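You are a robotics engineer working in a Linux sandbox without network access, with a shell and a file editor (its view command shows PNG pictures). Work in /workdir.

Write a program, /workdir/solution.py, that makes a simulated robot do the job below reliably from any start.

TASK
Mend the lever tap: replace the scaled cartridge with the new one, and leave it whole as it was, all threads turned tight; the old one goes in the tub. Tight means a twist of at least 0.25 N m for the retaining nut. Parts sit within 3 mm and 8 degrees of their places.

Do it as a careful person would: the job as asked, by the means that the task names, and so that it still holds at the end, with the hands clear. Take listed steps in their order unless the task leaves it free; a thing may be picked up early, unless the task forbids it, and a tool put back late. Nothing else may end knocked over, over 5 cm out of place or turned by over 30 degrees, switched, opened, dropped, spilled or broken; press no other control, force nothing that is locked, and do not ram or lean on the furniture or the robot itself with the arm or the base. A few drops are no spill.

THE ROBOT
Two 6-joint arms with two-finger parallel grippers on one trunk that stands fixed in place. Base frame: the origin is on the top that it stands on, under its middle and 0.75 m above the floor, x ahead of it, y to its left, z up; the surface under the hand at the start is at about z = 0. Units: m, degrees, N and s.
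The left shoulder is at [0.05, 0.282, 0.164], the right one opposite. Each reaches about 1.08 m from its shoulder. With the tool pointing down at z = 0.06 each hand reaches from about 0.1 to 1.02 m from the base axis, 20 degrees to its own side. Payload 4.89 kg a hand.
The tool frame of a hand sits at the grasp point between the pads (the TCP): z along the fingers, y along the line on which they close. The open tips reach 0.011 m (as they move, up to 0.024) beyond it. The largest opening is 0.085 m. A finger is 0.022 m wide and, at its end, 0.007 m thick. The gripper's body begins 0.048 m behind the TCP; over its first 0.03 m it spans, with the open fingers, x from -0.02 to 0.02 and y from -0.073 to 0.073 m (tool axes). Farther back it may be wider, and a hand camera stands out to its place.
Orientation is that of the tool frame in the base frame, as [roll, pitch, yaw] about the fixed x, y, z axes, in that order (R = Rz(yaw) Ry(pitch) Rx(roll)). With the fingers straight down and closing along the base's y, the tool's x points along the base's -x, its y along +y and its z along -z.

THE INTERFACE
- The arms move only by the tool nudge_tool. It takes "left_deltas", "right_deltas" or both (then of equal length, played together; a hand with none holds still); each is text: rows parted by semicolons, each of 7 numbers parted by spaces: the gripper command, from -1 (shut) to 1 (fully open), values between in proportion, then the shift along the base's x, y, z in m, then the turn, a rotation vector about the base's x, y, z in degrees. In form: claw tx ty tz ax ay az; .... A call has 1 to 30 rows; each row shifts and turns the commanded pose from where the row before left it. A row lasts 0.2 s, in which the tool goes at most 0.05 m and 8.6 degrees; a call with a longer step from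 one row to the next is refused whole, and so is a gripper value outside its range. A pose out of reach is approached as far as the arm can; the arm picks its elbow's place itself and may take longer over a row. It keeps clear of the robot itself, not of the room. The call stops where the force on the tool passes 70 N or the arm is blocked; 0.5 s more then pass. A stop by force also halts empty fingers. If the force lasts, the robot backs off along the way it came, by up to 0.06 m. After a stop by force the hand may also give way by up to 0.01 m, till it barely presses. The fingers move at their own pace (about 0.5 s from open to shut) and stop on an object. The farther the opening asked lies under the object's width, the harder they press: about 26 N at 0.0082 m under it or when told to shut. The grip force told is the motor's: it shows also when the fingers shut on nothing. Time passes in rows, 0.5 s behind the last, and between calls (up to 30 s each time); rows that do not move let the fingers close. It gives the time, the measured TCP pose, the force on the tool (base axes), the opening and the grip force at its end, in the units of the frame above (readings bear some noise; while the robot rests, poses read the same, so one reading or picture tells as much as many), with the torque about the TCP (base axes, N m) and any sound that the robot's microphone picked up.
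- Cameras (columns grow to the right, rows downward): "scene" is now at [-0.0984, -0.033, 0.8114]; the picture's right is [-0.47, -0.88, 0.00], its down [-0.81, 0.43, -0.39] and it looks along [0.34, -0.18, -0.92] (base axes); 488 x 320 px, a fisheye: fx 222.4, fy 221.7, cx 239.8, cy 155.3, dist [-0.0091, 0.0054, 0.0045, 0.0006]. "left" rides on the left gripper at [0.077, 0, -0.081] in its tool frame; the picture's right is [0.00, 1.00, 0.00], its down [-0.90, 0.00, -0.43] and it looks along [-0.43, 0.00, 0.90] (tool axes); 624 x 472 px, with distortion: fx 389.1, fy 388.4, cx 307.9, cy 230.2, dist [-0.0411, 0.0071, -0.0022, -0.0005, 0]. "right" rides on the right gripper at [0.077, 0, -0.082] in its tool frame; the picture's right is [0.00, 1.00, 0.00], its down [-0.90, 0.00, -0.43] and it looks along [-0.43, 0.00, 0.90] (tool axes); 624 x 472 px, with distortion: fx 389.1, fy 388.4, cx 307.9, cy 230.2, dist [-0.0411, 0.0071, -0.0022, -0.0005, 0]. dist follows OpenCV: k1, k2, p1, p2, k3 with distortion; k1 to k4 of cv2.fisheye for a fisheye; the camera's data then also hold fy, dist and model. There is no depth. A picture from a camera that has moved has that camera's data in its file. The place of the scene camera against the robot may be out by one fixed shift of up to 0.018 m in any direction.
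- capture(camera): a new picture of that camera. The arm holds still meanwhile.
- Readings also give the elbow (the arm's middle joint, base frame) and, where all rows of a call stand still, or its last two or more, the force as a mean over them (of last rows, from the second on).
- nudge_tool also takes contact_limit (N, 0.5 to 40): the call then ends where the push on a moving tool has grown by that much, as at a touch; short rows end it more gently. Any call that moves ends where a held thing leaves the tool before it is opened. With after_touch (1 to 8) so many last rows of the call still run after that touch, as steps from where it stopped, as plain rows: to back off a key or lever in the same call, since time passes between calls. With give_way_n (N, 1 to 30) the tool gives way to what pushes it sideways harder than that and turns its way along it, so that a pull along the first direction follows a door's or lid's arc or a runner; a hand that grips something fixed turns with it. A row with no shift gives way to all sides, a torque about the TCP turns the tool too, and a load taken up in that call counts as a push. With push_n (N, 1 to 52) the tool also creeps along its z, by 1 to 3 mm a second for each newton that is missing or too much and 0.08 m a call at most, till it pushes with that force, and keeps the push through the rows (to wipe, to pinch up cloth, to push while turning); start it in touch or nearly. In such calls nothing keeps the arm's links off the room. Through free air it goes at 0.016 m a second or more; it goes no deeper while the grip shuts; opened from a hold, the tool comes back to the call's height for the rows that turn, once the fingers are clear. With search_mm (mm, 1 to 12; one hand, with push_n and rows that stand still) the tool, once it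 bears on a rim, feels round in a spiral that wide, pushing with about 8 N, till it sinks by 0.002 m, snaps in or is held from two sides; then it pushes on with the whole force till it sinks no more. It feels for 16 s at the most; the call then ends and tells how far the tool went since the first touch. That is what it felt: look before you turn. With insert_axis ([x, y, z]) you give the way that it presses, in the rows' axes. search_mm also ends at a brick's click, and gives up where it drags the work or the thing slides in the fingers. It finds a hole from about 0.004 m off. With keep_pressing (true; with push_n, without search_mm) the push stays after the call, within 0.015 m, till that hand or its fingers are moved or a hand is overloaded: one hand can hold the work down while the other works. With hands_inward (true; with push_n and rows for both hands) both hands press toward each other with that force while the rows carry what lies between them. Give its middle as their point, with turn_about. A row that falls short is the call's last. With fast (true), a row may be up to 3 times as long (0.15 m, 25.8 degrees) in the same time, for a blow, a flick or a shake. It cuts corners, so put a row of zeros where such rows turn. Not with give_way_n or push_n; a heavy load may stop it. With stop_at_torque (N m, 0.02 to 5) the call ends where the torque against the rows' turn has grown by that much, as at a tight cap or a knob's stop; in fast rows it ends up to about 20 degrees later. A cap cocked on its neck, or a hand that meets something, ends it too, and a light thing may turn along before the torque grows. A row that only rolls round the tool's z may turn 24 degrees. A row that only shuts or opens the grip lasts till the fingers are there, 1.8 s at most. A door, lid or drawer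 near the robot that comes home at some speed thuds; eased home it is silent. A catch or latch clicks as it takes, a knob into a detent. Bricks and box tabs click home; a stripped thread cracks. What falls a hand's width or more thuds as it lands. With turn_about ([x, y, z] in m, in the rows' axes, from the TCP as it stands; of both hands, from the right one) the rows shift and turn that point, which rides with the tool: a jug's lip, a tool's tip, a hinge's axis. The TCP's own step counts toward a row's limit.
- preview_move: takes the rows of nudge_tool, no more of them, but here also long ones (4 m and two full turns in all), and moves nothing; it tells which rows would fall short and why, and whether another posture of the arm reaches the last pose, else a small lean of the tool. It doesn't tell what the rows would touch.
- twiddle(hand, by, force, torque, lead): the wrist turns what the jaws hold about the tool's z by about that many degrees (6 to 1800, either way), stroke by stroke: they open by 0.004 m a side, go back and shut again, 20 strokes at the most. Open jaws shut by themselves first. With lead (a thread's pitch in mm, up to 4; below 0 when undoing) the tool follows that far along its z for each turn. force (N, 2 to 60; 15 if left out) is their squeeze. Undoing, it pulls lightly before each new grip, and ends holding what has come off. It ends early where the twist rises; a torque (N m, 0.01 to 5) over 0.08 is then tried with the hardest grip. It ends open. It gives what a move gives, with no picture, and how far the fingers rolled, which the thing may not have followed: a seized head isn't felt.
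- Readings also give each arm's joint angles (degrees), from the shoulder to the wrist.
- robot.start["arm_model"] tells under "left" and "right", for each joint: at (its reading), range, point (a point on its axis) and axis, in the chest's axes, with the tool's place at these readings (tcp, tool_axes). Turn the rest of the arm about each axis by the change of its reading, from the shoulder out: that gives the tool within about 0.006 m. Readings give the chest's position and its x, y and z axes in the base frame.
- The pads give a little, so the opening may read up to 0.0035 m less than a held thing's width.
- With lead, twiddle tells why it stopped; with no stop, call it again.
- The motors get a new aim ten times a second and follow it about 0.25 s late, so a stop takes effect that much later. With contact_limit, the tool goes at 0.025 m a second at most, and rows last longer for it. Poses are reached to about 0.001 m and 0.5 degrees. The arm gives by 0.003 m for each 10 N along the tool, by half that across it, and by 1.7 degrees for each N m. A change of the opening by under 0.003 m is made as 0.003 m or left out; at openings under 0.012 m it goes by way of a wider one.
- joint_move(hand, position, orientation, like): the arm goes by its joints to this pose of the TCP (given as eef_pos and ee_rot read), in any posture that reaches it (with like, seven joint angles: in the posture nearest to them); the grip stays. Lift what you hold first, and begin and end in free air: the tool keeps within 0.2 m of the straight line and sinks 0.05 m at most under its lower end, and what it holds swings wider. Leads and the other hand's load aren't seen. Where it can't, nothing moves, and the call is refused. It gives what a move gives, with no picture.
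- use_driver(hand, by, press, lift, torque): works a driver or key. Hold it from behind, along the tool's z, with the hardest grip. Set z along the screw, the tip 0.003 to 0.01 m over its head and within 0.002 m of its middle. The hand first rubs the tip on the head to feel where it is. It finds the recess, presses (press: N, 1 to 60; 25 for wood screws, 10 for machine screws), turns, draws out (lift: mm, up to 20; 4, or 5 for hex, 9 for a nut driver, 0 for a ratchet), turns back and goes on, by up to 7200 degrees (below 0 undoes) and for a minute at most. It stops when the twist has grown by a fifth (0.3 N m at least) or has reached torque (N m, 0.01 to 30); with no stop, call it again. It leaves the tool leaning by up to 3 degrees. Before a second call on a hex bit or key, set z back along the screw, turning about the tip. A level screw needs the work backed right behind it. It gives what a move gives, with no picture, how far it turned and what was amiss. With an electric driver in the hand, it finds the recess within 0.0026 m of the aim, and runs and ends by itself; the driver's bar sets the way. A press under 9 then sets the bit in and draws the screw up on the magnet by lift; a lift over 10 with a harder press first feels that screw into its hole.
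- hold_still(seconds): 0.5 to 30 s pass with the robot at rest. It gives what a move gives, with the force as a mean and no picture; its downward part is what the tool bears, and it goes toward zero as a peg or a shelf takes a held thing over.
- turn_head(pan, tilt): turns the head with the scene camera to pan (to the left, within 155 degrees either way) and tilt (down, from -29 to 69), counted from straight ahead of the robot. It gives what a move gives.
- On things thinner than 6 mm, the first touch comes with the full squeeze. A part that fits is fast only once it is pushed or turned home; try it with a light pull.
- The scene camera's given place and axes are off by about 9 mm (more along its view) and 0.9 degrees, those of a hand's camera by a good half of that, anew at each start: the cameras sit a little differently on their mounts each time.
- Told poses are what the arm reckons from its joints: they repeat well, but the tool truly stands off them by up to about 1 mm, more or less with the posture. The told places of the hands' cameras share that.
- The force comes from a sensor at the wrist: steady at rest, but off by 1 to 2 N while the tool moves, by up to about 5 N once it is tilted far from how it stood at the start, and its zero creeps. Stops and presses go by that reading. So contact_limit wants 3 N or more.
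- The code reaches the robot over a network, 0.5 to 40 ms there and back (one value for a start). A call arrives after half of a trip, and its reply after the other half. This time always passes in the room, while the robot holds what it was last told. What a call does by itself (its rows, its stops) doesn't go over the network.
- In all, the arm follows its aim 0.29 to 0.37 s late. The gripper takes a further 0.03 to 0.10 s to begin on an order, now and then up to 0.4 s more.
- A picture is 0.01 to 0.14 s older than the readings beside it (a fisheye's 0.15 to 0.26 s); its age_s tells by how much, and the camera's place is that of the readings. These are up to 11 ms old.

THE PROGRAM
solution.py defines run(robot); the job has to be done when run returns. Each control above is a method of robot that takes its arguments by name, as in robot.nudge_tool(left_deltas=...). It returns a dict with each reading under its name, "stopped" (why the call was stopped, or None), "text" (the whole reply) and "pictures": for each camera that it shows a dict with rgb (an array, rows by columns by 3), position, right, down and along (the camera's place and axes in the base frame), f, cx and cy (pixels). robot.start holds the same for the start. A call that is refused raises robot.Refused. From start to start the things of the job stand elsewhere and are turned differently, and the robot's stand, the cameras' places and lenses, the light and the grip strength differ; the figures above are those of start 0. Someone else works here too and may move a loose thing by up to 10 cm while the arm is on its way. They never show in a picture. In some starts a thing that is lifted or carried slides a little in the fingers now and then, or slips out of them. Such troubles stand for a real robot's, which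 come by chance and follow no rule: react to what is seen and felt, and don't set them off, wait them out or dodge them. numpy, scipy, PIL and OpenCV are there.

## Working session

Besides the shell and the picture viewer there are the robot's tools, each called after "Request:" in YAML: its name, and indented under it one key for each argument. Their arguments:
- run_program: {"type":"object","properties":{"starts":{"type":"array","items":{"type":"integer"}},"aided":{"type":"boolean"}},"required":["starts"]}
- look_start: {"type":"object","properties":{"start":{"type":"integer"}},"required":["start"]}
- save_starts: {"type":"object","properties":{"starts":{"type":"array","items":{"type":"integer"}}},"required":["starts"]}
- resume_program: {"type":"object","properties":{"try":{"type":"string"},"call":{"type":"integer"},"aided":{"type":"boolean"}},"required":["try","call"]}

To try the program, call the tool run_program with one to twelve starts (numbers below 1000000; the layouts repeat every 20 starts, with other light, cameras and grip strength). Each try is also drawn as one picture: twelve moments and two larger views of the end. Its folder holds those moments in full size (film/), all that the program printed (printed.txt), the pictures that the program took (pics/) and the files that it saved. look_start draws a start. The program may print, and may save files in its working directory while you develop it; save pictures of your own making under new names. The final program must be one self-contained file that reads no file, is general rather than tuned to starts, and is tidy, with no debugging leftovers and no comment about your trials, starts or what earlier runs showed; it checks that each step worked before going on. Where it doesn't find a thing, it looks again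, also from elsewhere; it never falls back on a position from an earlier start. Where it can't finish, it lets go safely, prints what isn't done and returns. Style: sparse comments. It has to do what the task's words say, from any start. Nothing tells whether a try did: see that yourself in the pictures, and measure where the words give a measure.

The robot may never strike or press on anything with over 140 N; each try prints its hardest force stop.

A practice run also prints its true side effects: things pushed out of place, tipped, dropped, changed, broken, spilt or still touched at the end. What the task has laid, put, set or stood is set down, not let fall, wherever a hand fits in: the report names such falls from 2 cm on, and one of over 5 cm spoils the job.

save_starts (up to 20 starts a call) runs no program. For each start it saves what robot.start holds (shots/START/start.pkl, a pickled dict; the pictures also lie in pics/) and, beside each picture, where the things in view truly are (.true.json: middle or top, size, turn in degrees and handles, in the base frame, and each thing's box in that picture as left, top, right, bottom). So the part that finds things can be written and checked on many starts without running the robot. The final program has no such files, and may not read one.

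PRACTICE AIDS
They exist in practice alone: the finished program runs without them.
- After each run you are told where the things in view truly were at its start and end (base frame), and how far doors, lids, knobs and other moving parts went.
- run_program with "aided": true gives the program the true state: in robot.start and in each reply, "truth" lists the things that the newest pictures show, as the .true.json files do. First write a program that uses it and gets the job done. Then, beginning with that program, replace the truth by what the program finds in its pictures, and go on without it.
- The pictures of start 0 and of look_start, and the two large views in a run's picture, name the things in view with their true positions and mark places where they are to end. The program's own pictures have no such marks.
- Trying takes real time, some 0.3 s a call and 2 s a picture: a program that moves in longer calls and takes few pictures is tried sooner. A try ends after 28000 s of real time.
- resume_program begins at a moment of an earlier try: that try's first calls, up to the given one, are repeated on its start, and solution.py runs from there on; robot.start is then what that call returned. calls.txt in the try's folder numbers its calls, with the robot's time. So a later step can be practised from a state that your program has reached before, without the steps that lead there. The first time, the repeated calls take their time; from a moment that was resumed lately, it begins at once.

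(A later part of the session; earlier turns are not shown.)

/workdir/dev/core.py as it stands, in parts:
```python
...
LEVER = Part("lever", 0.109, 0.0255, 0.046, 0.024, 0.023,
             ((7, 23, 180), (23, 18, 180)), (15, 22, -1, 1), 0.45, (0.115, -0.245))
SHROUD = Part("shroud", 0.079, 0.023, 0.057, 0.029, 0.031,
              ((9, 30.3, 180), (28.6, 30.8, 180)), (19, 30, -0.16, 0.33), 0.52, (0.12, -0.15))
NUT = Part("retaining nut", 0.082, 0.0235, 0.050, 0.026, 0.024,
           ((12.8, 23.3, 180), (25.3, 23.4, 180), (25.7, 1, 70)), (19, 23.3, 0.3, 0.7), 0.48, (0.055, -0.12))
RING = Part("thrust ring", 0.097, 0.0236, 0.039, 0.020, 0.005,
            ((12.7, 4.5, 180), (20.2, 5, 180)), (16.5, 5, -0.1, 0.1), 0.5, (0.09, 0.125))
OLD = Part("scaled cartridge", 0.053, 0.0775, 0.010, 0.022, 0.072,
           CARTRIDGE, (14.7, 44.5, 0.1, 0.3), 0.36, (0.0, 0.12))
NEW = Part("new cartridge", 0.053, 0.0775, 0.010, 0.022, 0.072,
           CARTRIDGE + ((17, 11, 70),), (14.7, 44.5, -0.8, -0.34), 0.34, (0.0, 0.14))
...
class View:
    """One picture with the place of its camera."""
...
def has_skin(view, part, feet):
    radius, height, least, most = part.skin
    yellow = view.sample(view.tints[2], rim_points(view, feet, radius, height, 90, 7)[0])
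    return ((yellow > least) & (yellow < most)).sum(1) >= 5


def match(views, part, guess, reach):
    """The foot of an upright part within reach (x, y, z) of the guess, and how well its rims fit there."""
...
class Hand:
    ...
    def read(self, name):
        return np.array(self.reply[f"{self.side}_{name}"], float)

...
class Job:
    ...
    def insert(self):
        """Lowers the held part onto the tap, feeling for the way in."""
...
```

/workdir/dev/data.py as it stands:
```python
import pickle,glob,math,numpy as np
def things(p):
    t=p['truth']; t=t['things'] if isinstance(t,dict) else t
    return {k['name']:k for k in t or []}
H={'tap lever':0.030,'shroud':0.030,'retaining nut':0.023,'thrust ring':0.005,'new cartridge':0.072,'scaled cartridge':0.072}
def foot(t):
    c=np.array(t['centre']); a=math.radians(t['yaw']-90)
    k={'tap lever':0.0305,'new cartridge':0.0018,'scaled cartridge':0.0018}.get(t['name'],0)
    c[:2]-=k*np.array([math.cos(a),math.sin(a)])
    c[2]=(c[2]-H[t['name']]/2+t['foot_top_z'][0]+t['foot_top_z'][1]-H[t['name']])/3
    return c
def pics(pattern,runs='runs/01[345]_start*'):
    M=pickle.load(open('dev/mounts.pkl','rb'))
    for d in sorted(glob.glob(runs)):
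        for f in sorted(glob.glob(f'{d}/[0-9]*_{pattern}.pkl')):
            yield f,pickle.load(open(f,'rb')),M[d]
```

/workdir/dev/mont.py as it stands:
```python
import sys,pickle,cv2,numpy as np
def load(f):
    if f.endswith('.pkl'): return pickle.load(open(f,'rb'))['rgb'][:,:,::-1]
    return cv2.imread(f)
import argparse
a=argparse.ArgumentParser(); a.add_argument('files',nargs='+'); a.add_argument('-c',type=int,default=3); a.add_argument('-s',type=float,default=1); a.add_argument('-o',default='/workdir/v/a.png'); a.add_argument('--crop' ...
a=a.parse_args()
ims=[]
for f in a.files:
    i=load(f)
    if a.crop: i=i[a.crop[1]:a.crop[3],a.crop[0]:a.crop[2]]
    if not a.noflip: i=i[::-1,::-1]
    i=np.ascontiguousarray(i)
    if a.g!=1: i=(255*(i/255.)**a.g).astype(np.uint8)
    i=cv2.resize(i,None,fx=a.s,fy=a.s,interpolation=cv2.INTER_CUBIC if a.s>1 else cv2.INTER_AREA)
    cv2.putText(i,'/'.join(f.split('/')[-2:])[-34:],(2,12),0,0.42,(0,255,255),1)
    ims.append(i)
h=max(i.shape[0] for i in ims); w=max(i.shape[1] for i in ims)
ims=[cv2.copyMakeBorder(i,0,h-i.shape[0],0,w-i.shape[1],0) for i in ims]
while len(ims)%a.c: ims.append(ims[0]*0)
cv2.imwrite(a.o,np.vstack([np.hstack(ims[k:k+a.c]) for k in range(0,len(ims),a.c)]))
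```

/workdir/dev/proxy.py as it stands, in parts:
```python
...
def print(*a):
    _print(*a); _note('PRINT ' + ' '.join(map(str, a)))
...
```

```bash
cd /workdir && for s in 100 117; do echo == $s; grep -B3 -A2 'left the tool' runs/017_start$s/log.txt | grep -v PRINT | cut -c1-150 | head -24; tail -1 runs/017_start$s/log.txt; done; grep -h 'match' runs/017_start100/log.txt | awk '{printf "%s%s:%s ", substr($2,1,3), "", $NF}'; echo; grep -h -E 'press_home|heard' runs/017_start1{00,17}/log.txt | cut -c1-150
```

```text
== 100
294 r t=422.3 follow<press_home<put_on shrshr p=259.4 19.6 144.5 y=-1.3 F=1.5 0.0 -0.3 Tz=-0.02 g=24.0 ey=-395  
295 r t=424.8 stay<press_home<put_on shrshr p=259.6 20.3 132.5 y=-1.3 F=-5.1 -6.1 30.6 Tz=0.00 g=22.7 ey=-389  ['heard: snap']
296 r t=425.8 rise<press_home<put_on shrshr p=259.2 19.7 164.0 y=-1.3 F=1.2 0.0 -0.8 Tz=-0.03 g=24.3 ey=-403 STOP stopped in row 3 (right hand): the h
297 r t=426.9 stay<spread<free_hand<recover shrshr p=259.2 19.6 164.2 y=-1.3 F=1.2 0.0 -1.0 Tz=-0.04 g=36.5 ey=-403  
298 r t=427.9 rise<free_hand<recover shrshr p=258.9 19.5 193.9 y=-1.3 F=1.1 0.3 -0.2 Tz=-0.03 g=36.5 ey=-413  
--
322 r t=463.0 follow<press_home<put_on shrshr p=259.8 20.4 144.2 y=-1.5 F=0.7 -0.1 -0.8 Tz=-0.01 g=24.3 ey=-393  
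323 r t=465.6 stay<press_home<put_on shrshr p=260.1 21.6 132.6 y=-1.4 F=-4.6 -2.6 31.7 Tz=-0.03 g=22.7 ey=-387  ['heard: snap']
324 r t=466.6 rise<press_home<put_on shrshr p=260.0 20.2 154.5 y=-1.5 F=0.3 -0.2 -0.6 Tz=-0.02 g=24.3 ey=-398 STOP stopped in row 3 (right hand): the 
325 r t=467.6 stay<spread<free_hand<recover shrshr p=260.0 20.2 154.5 y=-1.5 F=-0.1 0.0 -0.8 Tz=-0.01 g=36.5 ey=-398  
326 r t=468.6 rise<free_hand<recover shrshr p=259.8 20.0 185.4 y=-1.5 F=1.2 0.5 -0.8 Tz=-0.03 g=36.5 ey=-410  
--
350 r t=503.8 follow<press_home<put_on shrshr p=259.9 20.6 143.7 y=-1.6 F=0.4 -0.6 -0.4 Tz=0.00 g=24.3 ey=-394  
351 r t=505.7 stay<press_home<put_on shrshr p=260.0 20.4 132.6 y=-1.6 F=-4.3 -4.4 29.9 Tz=-0.01 g=22.4 ey=-389  ['heard: snap']
352 r t=506.6 rise<press_home<put_on shrshr p=259.9 20.4 150.6 y=-1.6 F=0.6 -0.2 -0.9 Tz=-0.05 g=24.0 ey=-397 STOP stopped in row 3 (right hand): the 
353 r t=507.6 stay<spread<free_hand<recover shrshr p=260.0 20.5 150.7 y=-1.6 F=1.0 -0.2 -0.9 Tz=-0.04 g=35.8 ey=-397  
354 r t=508.7 rise<free_hand<recover shrshr p=259.7 20.2 180.6 y=-1.6 F=1.0 0.0 -1.1 Tz=-0.03 g=35.8 ey=-409  
END w=1637
== 117
310 r t=442.1 follow<press_home<put_on shrshr p=211.0 70.0 144.9 y=-0.1 F=0.1 -0.5 -0.7 Tz=0.01 g=24.1 ey=-368  
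311 r t=444.6 stay<press_home<put_on shrshr p=211.1 70.9 131.7 y=0.0 F=-3.8 -3.9 28.3 Tz=-0.02 g=23.1 ey=-361  ['heard: snap']
312 r t=445.6 rise<press_home<put_on shrshr p=211.1 69.8 157.6 y=-0.1 F=-0.2 -0.3 -1.0 Tz=-0.02 g=24.8 ey=-374 STOP stopped in row 3 (right hand): the
313 r t=446.6 stay<spread<free_hand<recover shrshr p=211.1 69.8 157.8 y=-0.1 F=0.2 -0.1 -1.0 Tz=-0.02 g=36.7 ey=-374  
314 r t=447.7 rise<free_hand<recover shrshr p=210.8 69.4 188.1 y=-0.1 F=0.2 -0.6 -0.8 Tz=-0.01 g=36.7 ey=-386  
--
338 r t=484.5 follow<press_home<put_on shrshr p=210.6 69.5 144.6 y=-0.2 F=-0.3 -0.2 -0.2 Tz=0.01 g=24.5 ey=-369  
339 r t=486.9 stay<press_home<put_on shrshr p=210.6 70.0 132.3 y=-0.1 F=-1.1 -6.0 30.1 Tz=0.01 g=22.8 ey=-363  ['heard: snap']
340 r t=487.9 rise<press_home<put_on shrshr p=210.0 70.0 150.0 y=-0.2 F=0.1 -0.7 -1.1 Tz=-0.01 g=24.1 ey=-371 STOP stopped in row 3 (right hand): the 
341 r t=488.9 stay<spread<free_hand<recover shrshr p=209.9 70.0 150.1 y=-0.2 F=0.0 -0.7 -0.9 Tz=-0.01 g=36.0 ey=-371  
342 r t=490.0 rise<free_hand<recover shrshr p=209.8 69.6 180.3 y=-0.2 F=0.2 -0.3 -1.0 Tz=-0.02 g=36.0 ey=-383  
--
366 r t=525.3 follow<press_home<put_on shrshr p=210.5 69.6 144.1 y=-0.2 F=0.8 0.3 -0.6 Tz=0.01 g=24.1 ey=-368  
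367 r t=527.8 stay<press_home<put_on shrshr p=211.0 70.1 132.1 y=-0.2 F=-1.5 -4.8 29.9 Tz=0.03 g=23.1 ey=-362  ['heard: snap']
368 r t=528.6 rise<press_home<put_on shrshr p=209.9 69.7 146.0 y=-0.2 F=0.0 0.2 -0.7 Tz=-0.01 g=24.1 ey=-369 STOP stopped in row 2 (right hand): the h
369 r t=529.7 stay<spread<free_hand<recover shrshr p=209.9 69.7 146.1 y=-0.2 F=0.0 0.0 -1.0 Tz=-0.01 g=36.0 ey=-369  
370 r t=530.7 rise<free_hand<recover shrshr p=210.0 69.5 175.8 y=-0.2 F=0.1 0.1 -0.7 Tz=-0.01 g=36.0 ey=-382  
END w=1744
new:0.72 new:0.65 lev:0.62 lev:0.70 shr:0.68 shr:0.78 ret:0.68 ret:0.75 thr:0.76 thr:0.93 sca:0.50 sca:0.62 new:0.65 new:0.49 new:0.48 new:0.54 new:0.54 new:0.63 thr:0.94 thr:0.82 thr:0.81 thr:0.67 thr:0.63 thr:0.76 ret:0.75 ret:0.76 ret:0.72 ret:0.73 ret:0.60 ret:0.68 shr:0.76 shr:0.68 shr:0.63 shr:0.67 shr:0.62 shr:0.72 shr:0.66 shr:0.70 shr:0.67 shr:0.71 shr:0.68 shr:0.72 lev:0.68 lev:0.62 lev:0.61 lev:0.64 lev:0.61 lev:0.62 
44 r t=51.6 stay<spread<close_on<fetch<take_off levlev p=259.7 19.3 135.2 y=-0.9 F=0.7 3.1 -0.6 Tz=0.01 g=45.4 ey=-391  ['heard: pop']
64 r t=81.2 rise<fetch<take_off shrshr p=260.2 19.8 108.2 y=-1.5 F=0.4 -0.3 -0.6 Tz=-0.01 g=57.3 ey=-377  ['heard: pop']
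293 r t=421.4 stay<spread<press_home<put_on shrshr p=260.6 19.7 148.5 y=-1.3 F=1.4 -0.7 -0.9 Tz=-0.01 g=24.0 ey=-397  
294 r t=422.3 follow<press_home<put_on shrshr p=259.4 19.6 144.5 y=-1.3 F=1.5 0.0 -0.3 Tz=-0.02 g=24.0 ey=-395  
295 r t=424.8 stay<press_home<put_on shrshr p=259.6 20.3 132.5 y=-1.3 F=-5.1 -6.1 30.6 Tz=0.00 g=22.7 ey=-389  ['heard: snap']
296 r t=425.8 rise<press_home<put_on shrshr p=259.2 19.7 164.0 y=-1.3 F=1.2 0.0 -0.8 Tz=-0.03 g=24.3 ey=-403 STOP stopped in row 3 (right hand): the h
313 r t=446.9 rise<fetch<put_on shrshr p=259.6 19.5 192.2 y=-1.5 F=0.7 -0.4 -1.1 Tz=-0.02 g=57.3 ey=-413  ['heard: pop']
321 r t=462.1 stay<spread<press_home<put_on shrshr p=259.7 19.1 148.3 y=-1.5 F=0.7 -0.5 -0.5 Tz=-0.03 g=24.3 ey=-397  
322 r t=463.0 follow<press_home<put_on shrshr p=259.8 20.4 144.2 y=-1.5 F=0.7 -0.1 -0.8 Tz=-0.01 g=24.3 ey=-393  
323 r t=465.6 stay<press_home<put_on shrshr p=260.1 21.6 132.6 y=-1.4 F=-4.6 -2.6 31.7 Tz=-0.03 g=22.7 ey=-387  ['heard: snap']
324 r t=466.6 rise<press_home<put_on shrshr p=260.0 20.2 154.5 y=-1.5 F=0.3 -0.2 -0.6 Tz=-0.02 g=24.3 ey=-398 STOP stopped in row 3 (right hand): the 
341 r t=487.9 rise<fetch<put_on shrshr p=259.7 20.1 192.8 y=-1.6 F=0.9 0.2 -0.9 Tz=-0.02 g=57.3 ey=-413  ['heard: pop']
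349 r t=503.0 stay<spread<press_home<put_on shrshr p=259.7 19.3 148.9 y=-1.5 F=0.5 0.4 -0.7 Tz=-0.02 g=24.3 ey=-396  
350 r t=503.8 follow<press_home<put_on shrshr p=259.9 20.6 143.7 y=-1.6 F=0.4 -0.6 -0.4 Tz=0.00 g=24.3 ey=-394  
351 r t=505.7 stay<press_home<put_on shrshr p=260.0 20.4 132.6 y=-1.6 F=-4.3 -4.4 29.9 Tz=-0.01 g=22.4 ey=-389  ['heard: snap']
352 r t=506.6 rise<press_home<put_on shrshr p=259.9 20.4 150.6 y=-1.6 F=0.6 -0.2 -0.9 Tz=-0.05 g=24.0 ey=-397 STOP stopped in row 3 (right hand): the 
369 r t=528.7 rise<fetch<put_on shrshr p=259.5 19.5 193.0 y=-1.2 F=0.9 0.3 -1.3 Tz=-0.04 g=57.3 ey=-413  ['heard: pop']
377 r t=543.9 stay<spread<press_home<put_on shrshr p=260.1 19.9 149.0 y=-1.3 F=0.3 -0.3 -0.6 Tz=-0.01 g=23.7 ey=-397  
378 r t=544.7 follow<press_home<put_on shrshr p=260.4 19.8 143.7 y=-1.3 F=0.2 0.0 -0.5 Tz=0.00 g=23.7 ey=-393  
379 r t=546.6 stay<press_home<put_on shrshr p=260.2 20.6 132.5 y=-1.3 F=-4.6 -3.5 30.5 Tz=-0.02 g=25.0 ey=-388  ['heard: snap']
380 r t=547.8 rise<press_home<put_on shrshr p=260.2 19.7 165.1 y=-1.2 F=0.4 -0.4 -1.1 Tz=-0.03 g=23.7 ey=-402  
403 r t=579.1 stay<spread<press_home<put_on levlev p=260.6 20.2 181.7 y=-1.0 F=0.2 -0.4 -0.8 Tz=-0.05 g=11.5 ey=-408  
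404 r t=579.9 follow<press_home<put_on levlev p=259.5 20.3 166.0 y=-1.0 F=0.6 -0.1 -0.9 Tz=-0.04 g=11.5 ey=-403  
405 r t=581.8 stay<press_home<put_on levlev p=259.6 19.8 155.1 y=-0.9 F=-3.6 -5.7 30.3 Tz=-0.01 g=12.5 ey=-399  ['heard: snap']
406 r t=583.0 rise<press_home<put_on levlev p=259.3 19.5 188.2 y=-1.0 F=0.6 -0.7 -0.2 Tz=-0.05 g=11.5 ey=-412  
45 r t=53.7 rise<fetch<take_off levlev p=209.7 69.9 141.0 y=0.2 F=-0.1 -0.5 -2.2 Tz=0.00 g=45.6 ey=-368  ['heard: pop']
64 r t=80.9 rise<fetch<take_off shrshr p=209.7 70.1 108.5 y=0.1 F=-0.4 0.3 -1.0 Tz=-0.01 g=56.8 ey=-350  ['heard: pop']
309 r t=441.3 stay<spread<press_home<put_on shrshr p=210.7 69.7 148.1 y=-0.1 F=0.3 0.0 -1.0 Tz=-0.01 g=24.1 ey=-371  
310 r t=442.1 follow<press_home<put_on shrshr p=211.0 70.0 144.9 y=-0.1 F=0.1 -0.5 -0.7 Tz=0.01 g=24.1 ey=-368  
311 r t=444.6 stay<press_home<put_on shrshr p=211.1 70.9 131.7 y=0.0 F=-3.8 -3.9 28.3 Tz=-0.02 g=23.1 ey=-361  ['heard: snap']
312 r t=445.6 rise<press_home<put_on shrshr p=211.1 69.8 157.6 y=-0.1 F=-0.2 -0.3 -1.0 Tz=-0.02 g=24.8 ey=-374 STOP stopped in row 3 (right hand): the
329 r t=468.4 rise<fetch<put_on shrshr p=210.3 69.2 192.5 y=-0.6 F=0.1 -0.5 -1.1 Tz=0.00 g=56.8 ey=-389  ['heard: pop']
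337 r t=483.6 stay<spread<press_home<put_on shrshr p=209.5 69.7 148.0 y=-0.2 F=-0.2 -0.7 -0.5 Tz=-0.02 g=24.5 ey=-371  
338 r t=484.5 follow<press_home<put_on shrshr p=210.6 69.5 144.6 y=-0.2 F=-0.3 -0.2 -0.2 Tz=0.01 g=24.5 ey=-369  
339 r t=486.9 stay<press_home<put_on shrshr p=210.6 70.0 132.3 y=-0.1 F=-1.1 -6.0 30.1 Tz=0.01 g=22.8 ey=-363  ['heard: snap']
340 r t=487.9 rise<press_home<put_on shrshr p=210.0 70.0 150.0 y=-0.2 F=0.1 -0.7 -1.1 Tz=-0.01 g=24.1 ey=-371 STOP stopped in row 3 (right hand): the 
357 r t=509.3 rise<fetch<put_on shrshr p=210.4 69.8 192.5 y=-0.7 F=0.5 -0.2 -1.0 Tz=-0.01 g=57.1 ey=-388  ['heard: pop']
365 r t=524.5 stay<spread<press_home<put_on shrshr p=209.8 69.8 148.7 y=-0.2 F=0.2 -0.1 -0.7 Tz=0.00 g=24.1 ey=-370  
366 r t=525.3 follow<press_home<put_on shrshr p=210.5 69.6 144.1 y=-0.2 F=0.8 0.3 -0.6 Tz=0.01 g=24.1 ey=-368  
367 r t=527.8 stay<press_home<put_on shrshr p=211.0 70.1 132.1 y=-0.2 F=-1.5 -4.8 29.9 Tz=0.03 g=23.1 ey=-362  ['heard: snap']
368 r t=528.6 rise<press_home<put_on shrshr p=209.9 69.7 146.0 y=-0.2 F=0.0 0.2 -0.7 Tz=-0.01 g=24.1 ey=-369 STOP stopped in row 2 (right hand): the h
385 r t=550.2 rise<fetch<put_on shrshr p=210.8 69.5 192.2 y=-0.6 F=0.2 -0.2 -1.0 Tz=-0.01 g=57.1 ey=-388  ['heard: pop']
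393 r t=565.5 stay<spread<press_home<put_on shrshr p=210.2 69.8 148.5 y=-0.5 F=-0.5 0.4 -1.3 Tz=0.01 g=24.1 ey=-370  
394 r t=566.3 follow<press_home<put_on shrshr p=210.4 69.7 143.3 y=-0.5 F=0.2 -0.4 -0.3 Tz=0.03 g=24.1 ey=-368  
395 r t=568.2 stay<press_home<put_on shrshr p=210.4 70.3 131.9 y=-0.5 F=-4.3 -3.8 29.8 Tz=0.01 g=24.8 ey=-362  ['heard: snap']
396 r t=569.4 rise<press_home<put_on shrshr p=210.2 69.3 164.5 y=-0.6 F=-0.1 -0.5 -0.9 Tz=0.00 g=24.1 ey=-378  
421 r t=606.5 stay<spread<press_home<put_on levlev p=210.6 69.6 181.9 y=-0.5 F=0.0 0.2 -0.5 Tz=0.01 g=11.6 ey=-385  
422 r t=607.4 follow<press_home<put_on levlev p=210.5 69.7 165.8 y=-0.5 F=-0.3 -0.1 -0.3 Tz=0.01 g=11.6 ey=-377  
423 r t=609.2 stay<press_home<put_on levlev p=210.6 70.5 154.8 y=-0.5 F=-3.7 -4.2 30.0 Tz=0.04 g=11.9 ey=-372  ['heard: snap']
424 r t=610.5 rise<press_home<put_on levlev p=210.2 69.0 187.6 y=-0.5 F=0.1 -0.3 -0.8 Tz=0.01 g=11.6 ey=-386  
```

```bash
cd /workdir && cat > dev/d2.py <<'EOF'
import sys,glob,pickle,math; sys.path.insert(0,'/workdir/dev')
from core import *
from data import things,foot
np.set_printoptions(precision=2,suppress=True,linewidth=220)
NAMES={'tap lever':LEVER,'shroud':SHROUD,'retaining nut':NUT,'thrust ring':RING,'new cartridge':NEW,'scaled cartridge':OLD}
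def load(f):
    p=pickle.load(open(f,'rb'))
    if 'png' in p: p['rgb']=cv2.imdecode(np.frombuffer(p['png'],np.uint8),1)
    return p
def V(p,m=None): return View(p,p['tcp'],Rotation.from_matrix(p['rot']),p['mount'] if m is None else m)
EOF
python - <<'EOF'
s=open('/workdir/dev/mont.py').read()
s=s.replace("if f.endswith('.pkl'): return pickle.load(open(f,'rb'))['rgb'][:,:,::-1]","if f.endswith('.pkl'):\n        p=pickle.load(open(f,'rb')); return (p['rgb'] if 'rgb' in p else cv2.imdecode(np.frombuffer(p['png'],np.uint8),1))[:,:,::-1]")
open('/workdir/dev/mont.py','w').write(s)
EOF
cat > dev/t11.py <<'EOF'
from d2 import *
for d in sorted(glob.glob(sys.argv[1])):
    fs=sorted(glob.glob(d+'/*sight_on_tap*.pkl')); tap=None
    for a,b in zip(fs[::2],fs[1::2]):
        pa,pb=load(a),load(b); vs=[V(pa),V(pb)]; T=things(pb)
        if tap is None: tap=np.array(T['shroud']['centre'][:2])
        out=[]
        for n,pt in NAMES.items():
            f,q=match(vs,pt,np.r_[tap,pt.seat+0.013],(0.006,0.006,0.016))
            sk=has_skin(vs[1],pt,f[None])[0]
            t=T.get(n); there=t and foot(t)[2]>0.04
            out.append(f"{n[:3]}{'*' if there else ' '}{q:.2f}{'s' if sk else '-'}{(f[2]-pt.seat)*1000:+5.1f}")
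        print(a[-10:-4],*out,sep=' | ')
EOF
python dev/t11.py 'runs/017_start1*' | awk '!s[substr($0,1,6) int(NR/15)]++ || NR<11'
```

```text
levlev | tap*0.62s +0.2 | shr*0.27s+10.5 | ret 0.31-+20.2 | thr 0.32s+26.9 | new 0.24-+17.1 | sca 0.24- +9.2
shrshr | tap 0.16s -3.6 | shr*0.68s +1.2 | ret 0.31- +5.9 | thr 0.19-+21.9 | new 0.24- +1.4 | sca*0.25- +1.0
retnut | tap 0.15s -2.4 | shr 0.31- -2.8 | ret*0.67s +0.6 | thr*0.35- +2.8 | new 0.43- +0.4 | sca*0.46- +0.4
thrrin | tap 0.26s -3.7 | shr 0.28s +2.2 | ret 0.44- -1.4 | thr*0.76s +1.1 | new 0.52- +0.5 | sca*0.53- +0.5
scacar | tap 0.12s -3.0 | shr 0.21s +0.3 | ret 0.30- -1.9 | thr 0.37- -1.3 | new 0.49- -0.2 | sca*0.51s -0.3
newcar | tap 0.19s -3.4 | shr 0.26- +0.1 | ret 0.33- -2.2 | thr 0.41- -0.8 | new*0.63s +0.2 | sca 0.66- +0.3
thrrin | tap 0.24s -3.6 | shr 0.30s +3.8 | ret 0.42- -1.6 | thr*0.76s +0.4 | new*0.53- -0.2 | sca 0.56- -0.3
retnut | tap 0.17s -2.3 | shr 0.34- -1.8 | ret*0.68s +0.1 | thr*0.37- +1.9 | new*0.50- +0.4 | sca 0.55- +0.4
shrshr | tap 0.17s -3.4 | shr*0.71s +0.8 | ret 0.31- +5.6 | thr 0.21-+22.5 | new*0.28- -1.2 | sca 0.29- -0.6
shrshr | tap 0.17s -2.5 | shr*0.70s +0.9 | ret 0.31- +5.7 | thr 0.20s+22.6 | new*0.26- +0.1 | sca 0.27- +0.3
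shrshr | tap 0.15s -3.4 | shr*0.72s -0.2 | ret 0.30- +4.1 | thr 0.20s+20.8 | new 0.24- +1.3 | sca*0.25- -0.4
retnut | tap 0.13s -2.7 | shr 0.34- -2.5 | ret*0.72s -0.8 | thr*0.36- +1.9 | new 0.43- -0.7 | sca*0.47- -0.7
thrrin | tap 0.21s -2.9 | shr 0.28s +1.1 | ret 0.44- -1.9 | thr*0.77s -0.5 | new 0.55- -0.8 | sca*0.56- -0.8
scacar | tap 0.15s -3.3 | shr 0.25s -1.0 | ret 0.33- -0.6 | thr 0.43- -2.8 | new 0.55- -0.3 | sca*0.56s -0.3
newcar | tap 0.20s -3.4 | shr 0.25- +2.6 | ret 0.35- -1.1 | thr 0.44- -2.2 | new*0.69s -0.0 | sca 0.73- +0.0
levlev | tap*0.68s -0.5 | shr*0.29s +9.2 | ret 0.33-+18.0 | thr 0.36s+28.2 | new*0.24-+14.2 | sca 0.25-+16.1
```

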